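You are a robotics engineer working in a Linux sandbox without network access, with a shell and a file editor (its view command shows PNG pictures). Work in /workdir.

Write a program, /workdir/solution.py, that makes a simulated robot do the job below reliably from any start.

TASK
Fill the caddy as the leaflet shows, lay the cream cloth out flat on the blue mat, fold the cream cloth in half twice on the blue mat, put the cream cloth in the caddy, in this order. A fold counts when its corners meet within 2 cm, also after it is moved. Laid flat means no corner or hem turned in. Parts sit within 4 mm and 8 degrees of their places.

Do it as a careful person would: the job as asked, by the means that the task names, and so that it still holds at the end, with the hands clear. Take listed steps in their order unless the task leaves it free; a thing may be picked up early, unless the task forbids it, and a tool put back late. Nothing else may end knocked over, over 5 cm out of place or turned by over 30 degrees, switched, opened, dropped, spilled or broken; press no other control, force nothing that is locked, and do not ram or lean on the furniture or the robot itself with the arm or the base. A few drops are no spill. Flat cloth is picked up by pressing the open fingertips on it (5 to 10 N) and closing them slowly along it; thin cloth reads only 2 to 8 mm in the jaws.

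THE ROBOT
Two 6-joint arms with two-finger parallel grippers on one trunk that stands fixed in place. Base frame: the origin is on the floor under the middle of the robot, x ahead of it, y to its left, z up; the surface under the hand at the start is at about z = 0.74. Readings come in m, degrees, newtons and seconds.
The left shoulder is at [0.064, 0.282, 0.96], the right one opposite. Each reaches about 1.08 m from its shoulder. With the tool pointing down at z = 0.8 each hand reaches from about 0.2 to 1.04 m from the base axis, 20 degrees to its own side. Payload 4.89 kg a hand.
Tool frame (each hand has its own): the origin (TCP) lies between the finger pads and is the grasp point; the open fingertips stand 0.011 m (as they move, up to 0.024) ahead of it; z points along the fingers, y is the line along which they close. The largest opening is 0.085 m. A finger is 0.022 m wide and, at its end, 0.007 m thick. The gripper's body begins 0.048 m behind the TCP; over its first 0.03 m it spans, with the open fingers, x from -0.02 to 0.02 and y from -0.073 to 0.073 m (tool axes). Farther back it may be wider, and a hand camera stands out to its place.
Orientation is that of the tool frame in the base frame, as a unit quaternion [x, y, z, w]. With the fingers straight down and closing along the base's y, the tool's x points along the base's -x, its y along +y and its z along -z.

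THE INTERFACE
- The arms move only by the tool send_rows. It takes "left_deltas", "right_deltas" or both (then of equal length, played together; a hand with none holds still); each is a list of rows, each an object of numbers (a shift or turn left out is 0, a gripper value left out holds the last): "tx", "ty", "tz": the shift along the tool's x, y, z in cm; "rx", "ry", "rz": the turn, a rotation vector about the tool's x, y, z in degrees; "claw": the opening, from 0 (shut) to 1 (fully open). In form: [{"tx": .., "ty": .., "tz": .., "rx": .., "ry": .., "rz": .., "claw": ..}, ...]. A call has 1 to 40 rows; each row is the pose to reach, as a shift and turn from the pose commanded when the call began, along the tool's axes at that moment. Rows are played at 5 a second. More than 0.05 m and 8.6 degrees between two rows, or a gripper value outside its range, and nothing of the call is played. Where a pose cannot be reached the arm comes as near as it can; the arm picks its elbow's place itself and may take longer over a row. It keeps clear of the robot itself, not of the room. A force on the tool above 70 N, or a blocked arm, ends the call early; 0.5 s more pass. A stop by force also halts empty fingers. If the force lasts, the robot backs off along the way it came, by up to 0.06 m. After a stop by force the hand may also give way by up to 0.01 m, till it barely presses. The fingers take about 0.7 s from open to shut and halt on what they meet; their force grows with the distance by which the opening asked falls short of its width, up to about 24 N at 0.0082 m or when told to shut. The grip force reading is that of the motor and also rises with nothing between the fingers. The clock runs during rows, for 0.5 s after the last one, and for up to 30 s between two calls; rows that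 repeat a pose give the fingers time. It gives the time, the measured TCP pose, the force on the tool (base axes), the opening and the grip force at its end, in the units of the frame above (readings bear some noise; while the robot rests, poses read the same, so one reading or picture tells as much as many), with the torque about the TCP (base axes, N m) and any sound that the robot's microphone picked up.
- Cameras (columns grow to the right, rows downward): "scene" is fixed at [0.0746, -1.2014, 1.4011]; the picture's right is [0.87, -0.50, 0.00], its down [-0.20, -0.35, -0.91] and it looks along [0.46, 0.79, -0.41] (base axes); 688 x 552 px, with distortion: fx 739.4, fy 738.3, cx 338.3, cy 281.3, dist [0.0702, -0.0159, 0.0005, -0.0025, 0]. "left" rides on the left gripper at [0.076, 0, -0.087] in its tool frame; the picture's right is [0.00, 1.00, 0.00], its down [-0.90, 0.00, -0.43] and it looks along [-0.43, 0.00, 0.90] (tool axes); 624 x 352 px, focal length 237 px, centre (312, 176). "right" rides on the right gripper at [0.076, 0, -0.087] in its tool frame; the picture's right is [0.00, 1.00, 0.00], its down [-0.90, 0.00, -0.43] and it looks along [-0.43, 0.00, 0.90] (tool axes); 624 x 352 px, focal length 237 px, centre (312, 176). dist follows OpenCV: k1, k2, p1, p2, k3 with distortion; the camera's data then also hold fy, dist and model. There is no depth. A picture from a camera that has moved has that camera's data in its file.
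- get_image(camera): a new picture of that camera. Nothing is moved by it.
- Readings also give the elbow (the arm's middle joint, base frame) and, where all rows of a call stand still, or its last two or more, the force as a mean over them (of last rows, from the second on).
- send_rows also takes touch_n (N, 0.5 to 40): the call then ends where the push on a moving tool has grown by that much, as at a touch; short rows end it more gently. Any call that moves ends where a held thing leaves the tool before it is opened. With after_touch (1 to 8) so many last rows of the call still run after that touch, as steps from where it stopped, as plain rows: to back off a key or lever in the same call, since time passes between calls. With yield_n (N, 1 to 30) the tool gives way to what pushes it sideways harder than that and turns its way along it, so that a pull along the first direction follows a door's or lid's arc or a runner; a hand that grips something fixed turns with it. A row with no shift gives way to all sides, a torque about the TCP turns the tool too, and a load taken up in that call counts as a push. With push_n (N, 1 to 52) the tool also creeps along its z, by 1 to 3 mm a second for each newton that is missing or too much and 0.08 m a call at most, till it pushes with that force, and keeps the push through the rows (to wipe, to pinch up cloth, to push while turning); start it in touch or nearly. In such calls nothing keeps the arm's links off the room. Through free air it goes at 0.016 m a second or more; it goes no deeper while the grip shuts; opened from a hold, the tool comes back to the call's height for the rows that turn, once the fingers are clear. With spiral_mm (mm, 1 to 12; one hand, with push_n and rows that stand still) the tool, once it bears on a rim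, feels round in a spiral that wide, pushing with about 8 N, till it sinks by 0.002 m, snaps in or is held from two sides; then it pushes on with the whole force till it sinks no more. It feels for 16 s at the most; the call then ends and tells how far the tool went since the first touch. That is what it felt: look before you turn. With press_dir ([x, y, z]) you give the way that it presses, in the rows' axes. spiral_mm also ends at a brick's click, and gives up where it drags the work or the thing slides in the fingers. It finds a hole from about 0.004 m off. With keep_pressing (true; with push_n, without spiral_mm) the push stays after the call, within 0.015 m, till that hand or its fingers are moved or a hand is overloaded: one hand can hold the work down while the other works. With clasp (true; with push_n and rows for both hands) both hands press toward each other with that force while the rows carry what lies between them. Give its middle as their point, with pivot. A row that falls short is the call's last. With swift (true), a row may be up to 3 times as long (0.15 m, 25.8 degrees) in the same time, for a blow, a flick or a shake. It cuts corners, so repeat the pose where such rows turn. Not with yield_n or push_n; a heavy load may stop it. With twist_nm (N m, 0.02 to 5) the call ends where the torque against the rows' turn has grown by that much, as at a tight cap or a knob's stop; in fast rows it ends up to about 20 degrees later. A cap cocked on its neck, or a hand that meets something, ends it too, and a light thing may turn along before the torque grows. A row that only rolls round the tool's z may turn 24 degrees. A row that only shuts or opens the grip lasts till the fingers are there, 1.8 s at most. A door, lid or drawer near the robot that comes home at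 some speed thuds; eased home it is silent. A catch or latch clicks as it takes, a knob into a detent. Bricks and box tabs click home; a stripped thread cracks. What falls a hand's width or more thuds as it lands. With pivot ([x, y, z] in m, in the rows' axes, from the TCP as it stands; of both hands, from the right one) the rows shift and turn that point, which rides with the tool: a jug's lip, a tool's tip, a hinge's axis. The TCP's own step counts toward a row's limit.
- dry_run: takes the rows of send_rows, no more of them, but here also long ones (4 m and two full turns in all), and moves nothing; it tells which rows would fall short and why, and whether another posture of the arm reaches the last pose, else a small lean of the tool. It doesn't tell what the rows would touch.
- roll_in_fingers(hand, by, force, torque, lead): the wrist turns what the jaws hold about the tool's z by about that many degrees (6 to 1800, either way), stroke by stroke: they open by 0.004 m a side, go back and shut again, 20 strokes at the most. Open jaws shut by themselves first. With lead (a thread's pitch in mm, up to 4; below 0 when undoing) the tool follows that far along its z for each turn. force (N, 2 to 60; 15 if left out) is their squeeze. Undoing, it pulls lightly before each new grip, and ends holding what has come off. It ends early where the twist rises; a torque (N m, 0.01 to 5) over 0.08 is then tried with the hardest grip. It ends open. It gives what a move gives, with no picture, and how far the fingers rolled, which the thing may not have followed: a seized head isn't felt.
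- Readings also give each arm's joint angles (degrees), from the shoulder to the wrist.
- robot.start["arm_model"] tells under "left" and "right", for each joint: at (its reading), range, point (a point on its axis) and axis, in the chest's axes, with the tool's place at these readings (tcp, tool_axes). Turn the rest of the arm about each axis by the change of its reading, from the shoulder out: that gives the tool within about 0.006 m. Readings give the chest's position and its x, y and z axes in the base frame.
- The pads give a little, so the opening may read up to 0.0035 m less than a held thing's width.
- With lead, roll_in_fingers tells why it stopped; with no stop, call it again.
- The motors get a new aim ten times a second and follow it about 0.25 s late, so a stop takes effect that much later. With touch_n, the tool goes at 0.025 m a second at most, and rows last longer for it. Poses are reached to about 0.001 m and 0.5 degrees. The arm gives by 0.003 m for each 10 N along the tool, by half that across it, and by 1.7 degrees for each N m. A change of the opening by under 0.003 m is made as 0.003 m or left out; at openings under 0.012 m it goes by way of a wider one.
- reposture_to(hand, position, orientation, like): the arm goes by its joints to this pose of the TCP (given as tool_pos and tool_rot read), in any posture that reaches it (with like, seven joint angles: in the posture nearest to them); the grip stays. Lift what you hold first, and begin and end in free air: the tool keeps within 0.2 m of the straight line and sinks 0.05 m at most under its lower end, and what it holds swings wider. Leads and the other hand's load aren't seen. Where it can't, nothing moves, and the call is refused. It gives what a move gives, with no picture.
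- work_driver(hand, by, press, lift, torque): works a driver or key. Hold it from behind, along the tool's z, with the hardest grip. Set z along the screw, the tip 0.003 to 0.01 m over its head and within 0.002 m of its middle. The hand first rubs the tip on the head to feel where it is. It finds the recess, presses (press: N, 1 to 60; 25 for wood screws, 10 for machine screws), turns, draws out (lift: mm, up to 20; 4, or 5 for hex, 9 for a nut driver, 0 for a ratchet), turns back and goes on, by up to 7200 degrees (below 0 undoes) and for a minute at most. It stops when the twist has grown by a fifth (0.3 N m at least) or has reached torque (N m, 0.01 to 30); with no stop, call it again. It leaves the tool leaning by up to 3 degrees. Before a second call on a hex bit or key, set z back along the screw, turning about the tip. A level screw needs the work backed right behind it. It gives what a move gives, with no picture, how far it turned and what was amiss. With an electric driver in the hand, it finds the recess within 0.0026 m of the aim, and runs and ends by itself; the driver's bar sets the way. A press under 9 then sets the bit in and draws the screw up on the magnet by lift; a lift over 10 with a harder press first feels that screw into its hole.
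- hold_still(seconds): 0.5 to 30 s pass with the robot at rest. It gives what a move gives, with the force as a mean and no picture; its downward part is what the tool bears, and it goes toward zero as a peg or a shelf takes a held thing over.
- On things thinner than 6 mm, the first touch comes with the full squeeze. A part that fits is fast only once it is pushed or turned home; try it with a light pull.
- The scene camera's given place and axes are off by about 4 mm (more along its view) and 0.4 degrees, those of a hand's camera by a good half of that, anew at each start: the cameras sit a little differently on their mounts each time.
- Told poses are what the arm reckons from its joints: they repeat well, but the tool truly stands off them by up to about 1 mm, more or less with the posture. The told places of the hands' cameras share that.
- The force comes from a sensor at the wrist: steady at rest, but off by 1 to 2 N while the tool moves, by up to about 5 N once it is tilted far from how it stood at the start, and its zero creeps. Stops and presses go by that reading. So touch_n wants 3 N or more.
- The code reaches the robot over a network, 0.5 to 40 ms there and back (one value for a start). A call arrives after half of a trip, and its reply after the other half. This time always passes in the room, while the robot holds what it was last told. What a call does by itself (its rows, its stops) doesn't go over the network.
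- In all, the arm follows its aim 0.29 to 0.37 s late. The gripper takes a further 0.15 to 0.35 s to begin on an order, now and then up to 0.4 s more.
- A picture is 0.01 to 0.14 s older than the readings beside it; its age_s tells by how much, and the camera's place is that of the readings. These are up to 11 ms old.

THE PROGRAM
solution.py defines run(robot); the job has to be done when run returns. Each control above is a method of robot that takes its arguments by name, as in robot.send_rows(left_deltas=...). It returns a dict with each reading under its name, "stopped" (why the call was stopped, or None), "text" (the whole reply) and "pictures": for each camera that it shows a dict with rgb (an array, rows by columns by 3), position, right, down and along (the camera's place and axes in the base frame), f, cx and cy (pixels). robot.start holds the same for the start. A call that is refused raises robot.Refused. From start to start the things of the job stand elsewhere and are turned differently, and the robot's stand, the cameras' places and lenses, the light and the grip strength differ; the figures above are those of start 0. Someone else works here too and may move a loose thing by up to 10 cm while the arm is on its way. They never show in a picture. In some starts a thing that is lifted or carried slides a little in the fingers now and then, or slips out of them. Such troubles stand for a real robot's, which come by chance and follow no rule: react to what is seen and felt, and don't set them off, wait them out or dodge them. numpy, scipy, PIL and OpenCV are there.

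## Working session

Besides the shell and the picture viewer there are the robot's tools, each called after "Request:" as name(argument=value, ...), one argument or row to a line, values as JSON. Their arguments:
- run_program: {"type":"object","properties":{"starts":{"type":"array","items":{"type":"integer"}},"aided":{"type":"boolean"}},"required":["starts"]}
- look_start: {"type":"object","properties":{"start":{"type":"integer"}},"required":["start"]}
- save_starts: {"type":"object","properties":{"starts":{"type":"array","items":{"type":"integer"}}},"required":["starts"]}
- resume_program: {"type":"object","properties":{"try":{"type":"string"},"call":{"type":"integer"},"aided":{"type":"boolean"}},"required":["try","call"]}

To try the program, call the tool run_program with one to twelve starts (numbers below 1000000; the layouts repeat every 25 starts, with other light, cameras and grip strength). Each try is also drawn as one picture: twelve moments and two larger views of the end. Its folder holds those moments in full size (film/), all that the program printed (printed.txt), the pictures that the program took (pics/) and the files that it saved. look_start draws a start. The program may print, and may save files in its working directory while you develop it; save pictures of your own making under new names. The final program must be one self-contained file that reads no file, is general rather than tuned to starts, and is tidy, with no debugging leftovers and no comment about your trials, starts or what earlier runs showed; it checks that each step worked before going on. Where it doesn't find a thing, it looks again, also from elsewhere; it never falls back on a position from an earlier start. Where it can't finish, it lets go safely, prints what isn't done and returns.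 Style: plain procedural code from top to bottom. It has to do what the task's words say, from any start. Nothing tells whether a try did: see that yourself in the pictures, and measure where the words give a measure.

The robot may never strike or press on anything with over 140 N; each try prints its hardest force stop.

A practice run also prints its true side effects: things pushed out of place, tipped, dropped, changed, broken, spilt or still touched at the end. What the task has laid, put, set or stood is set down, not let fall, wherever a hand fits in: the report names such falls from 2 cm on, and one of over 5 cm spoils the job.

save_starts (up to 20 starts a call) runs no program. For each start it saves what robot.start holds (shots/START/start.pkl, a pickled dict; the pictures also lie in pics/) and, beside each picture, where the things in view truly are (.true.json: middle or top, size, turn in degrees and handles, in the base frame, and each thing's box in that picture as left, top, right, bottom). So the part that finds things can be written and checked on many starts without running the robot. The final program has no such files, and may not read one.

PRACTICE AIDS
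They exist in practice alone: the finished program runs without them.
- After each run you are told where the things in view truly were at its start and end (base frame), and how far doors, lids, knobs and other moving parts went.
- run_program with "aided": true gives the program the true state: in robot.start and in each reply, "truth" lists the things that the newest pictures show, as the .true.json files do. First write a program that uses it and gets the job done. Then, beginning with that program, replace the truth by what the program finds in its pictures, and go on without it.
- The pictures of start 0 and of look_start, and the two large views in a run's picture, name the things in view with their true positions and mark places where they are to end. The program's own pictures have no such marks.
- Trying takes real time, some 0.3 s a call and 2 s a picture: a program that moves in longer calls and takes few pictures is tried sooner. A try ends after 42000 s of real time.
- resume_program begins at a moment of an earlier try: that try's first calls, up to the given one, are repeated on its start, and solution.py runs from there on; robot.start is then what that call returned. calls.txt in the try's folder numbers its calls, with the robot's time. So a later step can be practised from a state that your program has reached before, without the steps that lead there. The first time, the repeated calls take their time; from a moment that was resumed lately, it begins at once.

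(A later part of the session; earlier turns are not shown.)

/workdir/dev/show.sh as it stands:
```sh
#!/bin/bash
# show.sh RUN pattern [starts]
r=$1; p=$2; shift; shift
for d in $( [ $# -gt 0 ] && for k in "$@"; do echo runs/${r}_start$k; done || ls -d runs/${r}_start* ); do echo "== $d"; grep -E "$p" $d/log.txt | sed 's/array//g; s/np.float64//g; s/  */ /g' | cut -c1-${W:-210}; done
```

```bash
cd /workdir; dev/show.sh 042 'VARIANT|SPREAD|GAVE|PAIRS|pinched' 4 9 18 20 29 34 43 45 54 59 68 70 | sed 's/seen-true.*//; s/true .* open/open/; s/, (\[[^]]*\])//g' | awk '/==/{n=0} /pinched/{n++; if(n<3) next} /hang open|laid open|4mm/{next} {print}' | tee /dev/null
```

```text
== runs/042_start4
 20.3 VARIANT (20, 0.0153, -10, 0.019) (0.757, -0.06)
 144.4 pinched [(0.0019, (33.6)), (0.0019, (33.1))]
 157.3 cloth 0.04732 open 0.52 top 0.757 PAIRS [-3. 6.] [-6. 9.] 
 173.8 pinched [(0.0019, (34.2)), (0.0053, (4.1))]
 177.6 mid open 0.45 top 0.764 PAIRS [-4. 8.] [-5. 7.] [([-0.1479, -0.0002, 0.0048])]
 182.1 hang at [-161, -195, 21] [[-9, -19, 14], [-11, -14, 3], [9, 7, -7], [11, 27, -10]] top 0.931 SPREAD 56
 187.6 laid at [-158, -126, 2] [[-15, 9, -1], [-12, 0, -1], [14, 0, 1], [13, -9, 2]] top 0.77 SPREAD 33
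 196.4 cloth 0.02282 at [-158, -126, 2] [[-15, 8, -1], [-12, 0, -1], [15, 0, 1], [13, -9, 2]] top 0.767 SPREAD 33
 226.5 gathered 0.0065 27.3 at [-149, -91, 17] [[-10, -10, 16], [-11, -8, -6], [6, 11, -5], [14, 9, -6]] top 0.78 SPREAD 38
 231.4 over at [-106, -356, 54] [[-11, -6, 20], [-10, -12, -8], [8, 9, -5], [13, 8, -6]] top 0.822 SPREAD 38
 233.5 laid 0.0055 24.4 at [-104, -445, 26] [[-11, -3, 20], [-10, -12, -6], [8, 9, -7], [12, 8, -7]] top 0.792 SPREAD 37
 239.9 END at [-106, -459, 8] [[-11, -10, -1], [-9, -8, -5], [8, 13, 1], [11, 7, 4]] top 0.777 SPREAD 30
== runs/042_start9
 19.0 VARIANT (12, 0.014, -16, 0.0185) (0.757, -0.06)
 94.9 cloth 0.04789 open 0.53 top 0.757 PAIRS [-1. 7.] [-7. 10.] 
 106.7 pinched [(0.0019, (42.8)), (0.0015, (42.9))]
 106.7 mid open 0.47 top 0.762 PAIRS [-1. 5.] [-7. 7.] [([-0.1529, -0.0009, 0.0035])]
 110.7 hang at [-156, -164, 13] [[9, -14, 4], [7, -14, -1], [-6, 12, -1], [-9, 16, -2]] top 0.928 SPREAD 35
 116.1 laid at [-158, -94, 2] [[2, 1, 1], [6, -3, 0], [1, 1, 0], [-9, 2, -1]] top 0.772 SPREAD 16
 124.7 cloth 0.02321 at [-158, -94, 2] [[2, 1, 1], [5, -3, 0], [1, 1, 0], [-9, 2, -1]] top 0.769 SPREAD 15
 152.3 gathered 0.0056 26.4 at [-152, -60, 9] [[3, -2, 1], [5, 4, -4], [0, 2, -3], [-8, -4, 5]] top 0.78 SPREAD 17
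 157.5 over at [-107, -351, 46] [[4, -3, 3], [4, 5, 0], [0, 4, 1], [-7, -6, -4]] top 0.814 SPREAD 16
 159.5 laid 0.004 43.1 at [-108, -440, 15] [[4, -2, 5], [4, 5, 0], [0, 4, 1], [-8, -5, -5]] top 0.783 SPREAD 16
 165.7 END at [-107, -459, 2] [[4, -7, 1], [4, 4, -1], [-2, 1, 0], [-7, 3, 0]] top 0.775 SPREAD 15
== runs/042_start18
 21.4 VARIANT (0, -0.002, -22, 0.018) (0.757, -0.06)
 93.7 cloth 0.04772 open 0.53 top 0.758 PAIRS [-2. 9.] [-6. 13.] 
 114.5 pinched [(0.0016, (26.8)), (0.0038, (4.9))]
 118.0 mid open 0.48 top 0.772 PAIRS [-2. 6.] [-3. 13.] [([-0.1704, -0.0008, 0.0012])]
 122.0 hang at [-154, -161, 14] [[8, -16, 3], [7, -17, -2], [-5, 13, -1], [-11, 18, 0]] top 0.931 SPREAD 39
 127.5 laid at [-150, -93, 1] [[3, -2, 1], [4, -4, 0], [3, 4, 0], [-12, 1, 0]] top 0.771 SPREAD 17
 136.2 cloth 0.02305 at [-152, -94, 2] [[4, -2, 0], [5, -3, -1], [3, 4, 0], [-10, 2, -1]] top 0.77 SPREAD 16
 165.0 gathered 0.0051 18.2 at [-146, -63, 5] [[4, 1, 5], [4, 2, 1], [3, 1, -1], [-11, -3, -4]] top 0.778 SPREAD 18
 170.3 over at [-108, -355, 43] [[1, 0, 5], [4, 3, 1], [3, 3, -1], [-9, -6, -4]] top 0.817 SPREAD 17
 172.3 laid 0.0045 26.9 at [-108, -445, 14] [[1, 1, 5], [4, 3, 1], [3, 2, -1], [-9, -6, -3]] top 0.787 SPREAD 16
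 178.7 END at [-111, -462, 3] [[1, -3, 3], [3, -1, 0], [6, 6, -2], [-10, -1, -1]] top 0.779 SPREAD 18
== runs/042_start20
 19.9 VARIANT (30, 0.0165, -4, 0.018) (0.757, -0.06)
 91.7 cloth 0.04775 open 0.52 top 0.758 PAIRS [-1. 8.] [-6. 11.] 
 109.1 pinched [(0.0037, (5.8)), (0.0037, (4.9))]
 112.7 mid open 0.47 top 0.766 PAIRS [ 6. 13.] [-12. 4.] [([-0.1477, -0.0005, 0.0064])]
 117.1 hang at [-169, -193, 20] [[4, -17, 20], [9, -11, -8], [-6, 13, -5], [-6, 14, -8]] top 0.935 SPREAD 43
 122.6 laid at [-171, -126, 3] [[4, 14, 0], [9, -10, 1], [-4, -2, -1], [-10, -3, -2]] top 0.776 SPREAD 26
 131.6 cloth 0.02393 at [-171, -126, 3] [[4, 14, 0], [9, -10, 2], [-4, -2, -1], [-10, -3, -2]] top 0.771 SPREAD 26
 159.7 gathered 0.0063 8.3 at [-167, -96, 16] [[3, 19, 13], [9, -4, -7], [-2, -11, -8], [-12, -4, 0]] top 0.779 SPREAD 37
 164.6 over at [-106, -356, 56] [[-2, 14, 16], [12, 0, -4], [1, -10, -2], [-11, -5, -12]] top 0.823 SPREAD 35
 166.6 laid 0.0037 37.0 at [-106, -444, 26] [[-1, 16, 14], [12, 0, -3], [1, -10, 1], [-11, -6, -10]] top 0.791 SPREAD 34
 172.9 END at [-111, -466, 7] [[3, 8, 15], [11, -5, -4], [-3, -3, -4], [-10, -1, -5]] top 0.779 SPREAD 25
== runs/042_start29
 20.2 VARIANT (20, 0.0153, -10, 0.019) (0.763, -0.06)
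 112.4 cloth 0.0474 open 0.53 top 0.757 PAIRS [-1. 6.] [-6. 7.] 
 129.5 pinched [(0.004, (4.5)), (0.0015, (30.5))]
 133.0 mid open 0.46 top 0.764 PAIRS [-6. 10.] [-4. 9.] [([-0.1504, -0.0008, 0.0055])]
 137.5 hang at [-154, -192, 14] [[-5, -13, 14], [6, -12, -5], [-3, 5, -3], [2, 21, -7]] top 0.928 SPREAD 41
 142.9 laid at [-160, -133, 2] [[-7, 12, 0], [6, -5, 1], [1, -2, 0], [1, -6, -1]] top 0.777 SPREAD 21
 151.6 cloth 0.02292 at [-160, -133, 2] [[-7, 12, 0], [6, -5, 1], [1, -1, 0], [1, -6, -1]] top 0.773 SPREAD 21
 179.6 gathered 0.0059 6.1 at [-147, -106, 19] [[-16, 18, 21], [8, -7, -8], [8, -10, -10], [-1, -1, -5]] top 0.786 SPREAD 48
 184.2 over at [-116, -360, 54] [[-13, 15, 26], [8, -6, -7], [4, -7, -5], [1, -2, -13]] top 0.827 SPREAD 45
 186.2 laid 0.0055 5.2 at [-115, -447, 31] [[-13, 21, 25], [8, -7, -5], [4, -8, -2], [2, -7, -17]] top 0.801 SPREAD 53
 192.3 END at [-115, -470, 5] [[-13, 6, 11], [5, -6, -3], [-3, 0, -3], [11, 0, -3]] top 0.776 SPREAD 28
== runs/042_start34
 21.7 VARIANT (12, 0.014, -16, 0.0185) (0.763, -0.06)
 94.6 cloth 0.04759 open 0.52 top 0.757 PAIRS [-3. 7.] [-6. 15.] 
 112.0 pinched [(0.0052, (3.7)), (0.0016, (32.6))]
 123.4 mid open 0.48 top 0.764 PAIRS [-6. 13.] [-6. 12.] [([-0.15 , -0.0021, 0.0034])]
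 127.5 hang at [-152, -150, 13] [[-6, -10, 14], [3, -15, -5], [-1, 3, -2], [4, 22, -7]] top 0.93 SPREAD 39
 133.1 laid at [-157, -90, 2] [[-5, 9, 0], [5, -6, 1], [1, -1, 1], [-2, -3, -1]] top 0.774 SPREAD 19
 142.0 cloth 0.02309 at [-158, -91, 2] [[-5, 10, 0], [5, -6, 1], [1, -1, 1], [-1, -2, -1]] top 0.773 SPREAD 19
 171.9 gathered 0.0036 32.7 at [-147, -63, 18] [[-10, 12, 22], [3, -3, -1], [1, -3, -5], [4, -5, -15]] top 0.791 SPREAD 43
 177.2 over at [-114, -357, 56] [[-9, 12, 27], [5, -5, 0], [3, -4, -10], [3, -3, -18]] top 0.83 SPREAD 49
 179.3 laid 0.0036 32.8 at [-113, -444, 30] [[-8, 18, 27], [5, -6, 2], [3, -7, -10], [1, -5, -19]] top 0.803 SPREAD 52
 185.5 END at [-116, -461, 6] [[-7, -3, 6], [4, -3, -3], [-1, 5, 1], [3, 2, -4]] top 0.774 SPREAD 15
== runs/042_start43
 20.4 VARIANT (0, -0.002, -22, 0.018) (0.763, -0.06)
 140.7 pinched [(0.002, (29.7)), (0.002, (30.1))]
 153.9 cloth 0.04796 open 0.53 top 0.758 PAIRS [-2. 8.] [-5. 10.] 
 171.2 pinched [(0.0016, (29.7)), (0.0044, (3.2))]
 179.0 mid open 0.48 top 0.773 PAIRS [-2. 6.] [-2. 12.] [([-0.1698, -0.0006, 0.0015])]
 183.2 hang at [-153, -145, 13] [[9, -16, 1], [4, -15, -3], [-6, 12, 0], [-9, 18, 1]] top 0.931 SPREAD 38
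 188.7 laid at [-155, -87, 10] [[5, -7, 2], [4, -7, 0], [-4, 16, 4], [-7, -3, -7]] top 0.774 SPREAD 24
 197.5 cloth 0.02209 at [-155, -87, 7] [[5, -7, 1], [5, -7, -1], [-3, 15, 5], [-7, -2, -5]] top 0.773 SPREAD 24
 226.7 gathered 0.0044 23.3 at [-152, -53, 17] [[4, -2, -1], [2, -4, -2], [-7, 11, 14], [1, -6, -10]] top 0.792 SPREAD 30
 232.2 over at [-114, -357, 58] [[4, -1, -1], [1, -2, -2], [-6, 10, 15], [2, -6, -11]] top 0.826 SPREAD 32
 234.4 laid 0.0044 23.2 at [-114, -445, 34] [[4, -2, -1], [1, -3, -2], [-6, 11, 14], [1, -7, -10]] top 0.8 SPREAD 31
 240.6 END at [-114, -475, 6] [[7, -5, -1], [2, -6, -1], [-3, 3, 7], [-5, 6, -5]] top 0.781 SPREAD 17
== runs/042_start45
 19.0 VARIANT (30, 0.0165, -4, 0.018) (0.763, -0.06)
 106.6 cloth 0.04747 open 0.52 top 0.758 PAIRS [-3. 9.] [-6. 12.] 
 124.1 pinched [(0.0017, (39.8)), (0.0039, (5.9))]
 127.4 mid open 0.48 top 0.764 PAIRS [ 6. 10.] [-4. 13.] [([-0.1486, -0.0024, 0.0066])]
 131.8 hang at [-141, -192, 18] [[12, -19, 12], [3, -20, 1], [-18, 9, -4], [4, 32, -10]] top 0.927 SPREAD 56
 137.2 laid at [-142, -131, 2] [[3, 4, 2], [0, -3, -1], [-14, 2, -1], [12, -2, -1]] top 0.778 SPREAD 26
 146.8 cloth 0.02241 at [-142, -131, 2] [[3, 4, 2], [-1, -4, -1], [-14, 2, -1], [12, -2, -1]] top 0.78 SPREAD 26
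 174.9 gathered 0.0036 40.2 at [-131, -96, 26] [[-5, 14, 25], [4, -2, 1], [-9, -18, -14], [9, 7, -10]] top 0.795 SPREAD 50
 179.7 over at [-98, -360, 65] [[-5, 8, 26], [5, -2, 1], [-11, -14, -18], [9, 7, -9]] top 0.835 SPREAD 50
 181.8 laid 0.0036 39.4 at [-98, -446, 41] [[-4, 12, 25], [5, -2, 3], [-13, -15, -17], [11, 5, -10]] top 0.81 SPREAD 51
 187.8 END at [-108, -472, 5] [[3, -2, 7], [1, -4, -3], [-17, 3, -3], [13, 4, -3]] top 0.778 SPREAD 30
== runs/042_start54
 19.8 VARIANT (20, 0.0153, -10, 0.019) (0.77, -0.06)
 91.9 cloth 0.04741 open 0.53 top 0.758 PAIRS [-2. 8.] [-5. 10.] 
 108.4 pinched [(0.0024, (32.3)), (0.0051, (3.))]
 116.3 mid open 0.47 top 0.763 PAIRS [-9. 13.] [-1. 10.] [([-0.1508, -0.0015, 0.0045])]
 120.7 hang at [-158, -190, 15] [[-9, -7, 15], [8, -11, -5], [-4, 2, -2], [5, 17, -9]] top 0.929 SPREAD 37
 126.2 laid at [-159, -131, 2] [[-10, 12, -1], [6, -4, 1], [0, -1, 0], [4, -6, -1]] top 0.771 SPREAD 23
 135.1 cloth 0.0229 at [-159, -131, 2] [[-11, 12, -1], [6, -4, 1], [0, -1, 0], [4, -6, -1]] top 0.771 SPREAD 23
 163.6 gathered 0.0039 33.0 at [-151, -93, 24] [[-5, 17, 24], [3, -6, -1], [1, -7, -6], [1, -2, -18]] top 0.792 SPREAD 46
 168.4 over at [-116, -350, 63] [[-5, 14, 26], [2, -5, -2], [1, -7, -6], [3, -2, -19]] top 0.833 SPREAD 48
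 170.6 laid 0.0039 32.7 at [-116, -440, 47] [[-7, 15, 22], [2, -5, 0], [1, -7, -4], [3, -3, -17]] top 0.814 SPREAD 45
 176.6 END at [-113, -472, 11] [[-7, -4, 5], [7, -4, 2], [-2, -2, 1], [0, 12, -9]] top 0.779 SPREAD 22
== runs/042_start59
 19.8 VARIANT (12, 0.014, -16, 0.0185) (0.77, -0.06)
 107.0 cloth 0.0475 open 0.53 top 0.758 PAIRS [-2. 8.] [-7. 10.] 
 119.9 pinched [(0.0016, (35.9)), (0.0016, (36.2))]
 119.9 mid open 0.47 top 0.763 PAIRS [-2. 5.] [-4. 13.] [([-0.1525, -0.0013, 0.0034])]
 124.0 hang at [-147, -160, 7] [[5, -15, 3], [7, -15, -1], [-3, 13, 0], [-9, 18, -2]] top 0.928 SPREAD 37
 129.5 laid at [-148, -100, 2] [[5, -2, 1], [4, -2, 0], [1, 3, 0], [-11, 1, -1]] top 0.77 SPREAD 16
 138.2 cloth 0.02316 at [-148, -101, 2] [[5, -2, 1], [5, -2, 0], [1, 3, 0], [-11, 2, -1]] top 0.769 SPREAD 17
 166.6 gathered 0.004 35.5 at [-146, -58, 8] [[7, -4, 1], [5, 3, -1], [-1, 2, 1], [-11, 0, 0]] top 0.773 SPREAD 18
 171.9 over at [-111, -346, 50] [[7, -6, 0], [5, 2, -1], [-1, 1, 1], [-12, 2, -2]] top 0.815 SPREAD 21
 173.9 laid 0.004 36.3 at [-110, -437, 32] [[7, -4, 1], [5, 3, -1], [-1, 2, 1], [-11, 0, -3]] top 0.796 SPREAD 19
 180.1 END at [-110, -459, 2] [[7, -8, 1], [6, -2, -1], [1, 3, 0], [-14, 6, 1]] top 0.773 SPREAD 25
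== runs/042_start68
 20.4 VARIANT (0, -0.002, -22, 0.018) (0.77, -0.06)
 119.3 pinched [(0.0019, (42.6)), (0.0019, (42.5))]
 133.0 cloth 0.04755 open 0.52 top 0.757 PAIRS [-2. 6.] [-5. 13.] 
 144.9 pinched [(0.0015, (42.9)), (0.0015, (42.6))]
 144.9 mid open 0.48 top 0.773 PAIRS [-3. 5.] [-3. 14.] [([-0.1668, -0.0016, 0.001 ])]
 149.2 hang at [-153, -142, 14] [[5, -15, 2], [8, -15, -3], [-4, 12, 1], [-10, 18, 1]] top 0.93 SPREAD 38
 154.7 laid at [-155, -94, 2] [[4, -1, 2], [7, -3, 1], [-1, 2, -1], [-9, 2, -1]] top 0.77 SPREAD 17
 163.8 cloth 0.02293 at [-155, -94, 2] [[3, -1, 2], [6, -3, 1], [-1, 2, -1], [-9, 2, -1]] top 0.771 SPREAD 16
 197.8 gathered 0.007 17.2 at [-149, -57, 9] [[5, -3, 2], [4, 5, -2], [-2, 3, 0], [-9, -6, -1]] top 0.777 SPREAD 17
 203.1 over at [-111, -349, 48] [[5, -5, 3], [5, 4, 0], [-2, 3, 2], [-9, -2, -7]] top 0.817 SPREAD 17
 205.2 laid 0.0063 15.3 at [-110, -438, 30] [[5, -5, 5], [5, 4, 1], [-2, 3, 2], [-10, 0, -7]] top 0.799 SPREAD 20
 211.4 END at [-107, -460, 2] [[6, -6, 1], [6, -1, -1], [-1, 2, 0], [-12, 5, 0]] top 0.779 SPREAD 22
== runs/042_start70
 19.9 VARIANT (30, 0.0165, -4, 0.018) (0.77, -0.06)
 99.1 cloth 0.04766 open 0.52 top 0.758 PAIRS [-2. 10.] [-7. 12.] 
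 114.2 pinched [(0.0038, (7.2)), (0.0046, (6.3))]
 122.5 mid open 0.48 top 0.76 PAIRS [-6. 14.] [-4. 18.] [([-0.1477, -0.0015, 0.0073])]
 127.0 hang at [-160, -198, 13] [[5, -17, 13], [10, -19, -3], [-2, 12, -1], [-14, 23, -8]] top 0.923 SPREAD 49
 132.6 laid at [-160, -134, 2] [[6, 10, 1], [10, -5, 0], [-2, -2, 0], [-15, -3, -1]] top 0.763 SPREAD 26
 141.6 cloth 0.02388 at [-161, -133, 2] [[6, 10, 1], [11, -5, 0], [-2, -2, 0], [-16, -4, -1]] top 0.761 SPREAD 27
 170.7 gathered 0.008 33.4 at [-158, -97, 12] [[2, 8, 26], [9, 3, -8], [0, -2, -11], [-10, -10, -8]] top 0.782 SPREAD 40
 175.5 over at [-103, -352, 51] [[0, 5, 29], [7, 4, -5], [2, 0, -13], [-9, -9, -12]] top 0.824 SPREAD 44
 177.6 laid 0.0077 32.7 at [-102, -443, 34] [[0, 11, 27], [7, 3, -6], [3, -2, -13], [-9, -11, -10]] top 0.805 SPREAD 44
 183.7 END at [-96, -466, 10] [[-3, 5, 21], [5, 2, -6], [5, 2, -9], [-8, -8, -8]] top 0.778 SPREAD 32
```

```bash
cd /workdir && wc -l src/*.py dev/*.py && ls runs | tail -30
```

```text
    99 src/10_head.py
   230 src/20_vision.py
   167 src/30_findparts.py
    41 src/35_findcloth.py
   152 src/40_motion.py
   346 src/50_parts.py
   281 src/60_cloth.py
    14 src/90_run.py
   352 dev/base.py
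    15 dev/build.py
    26 dev/c1.py
    24 dev/c2.py
    33 dev/colstat.py
    10 dev/crop.py
    64 dev/devlog.py
    17 dev/e1.py
    55 dev/e10.py
    44 dev/e11.py
    14 dev/e12.py
    24 dev/e13.py
    46 dev/e14.py
    27 dev/e15.py
    27 dev/e16.py
    20 dev/e17.py
    57 dev/e18.py
    53 dev/e19.py
    29 dev/e2.py
    98 dev/e20.py
    20 dev/e21.py
    32 dev/e3.py
    25 dev/e4.py
    18 dev/e5.py
    29 dev/e6.py
    29 dev/e7.py
    38 dev/e8.py
    72 dev/e9.py
    30 dev/lib.py
     7 dev/pic.py
    32 dev/r1.py
    13 dev/sheet.py
    25 dev/t1.py
    18 dev/t10.py
    10 dev/t11.py
    12 dev/t12.py
    12 dev/t13.py
    13 dev/t14.py
    12 dev/t15.py
    10 dev/t16.py
    12 dev/t17.py
    16 dev/t18.py
     7 dev/t19.py
    39 dev/t2.py
    14 dev/t20.py
    24 dev/t3.py
     9 dev/t4.py
    11 dev/t5.py
     6 dev/t6.py
     9 dev/t7.py
     9 dev/t8.py
    38 dev/t9.py
     4 dev/vs.py
  3020 total
039_start0
039_start18
039_start2
039_start20
039_start22
039_start3
039_start4
039_start9
040_start18
040_start19
040_start2
040_start20
040_start22
040_start3
040_start4
040_start9
041_start20
041_start45
042_start18
042_start20
042_start29
042_start34
042_start4
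042_start43
042_start45
042_start54
042_start59
042_start68
042_start70
042_start9
```

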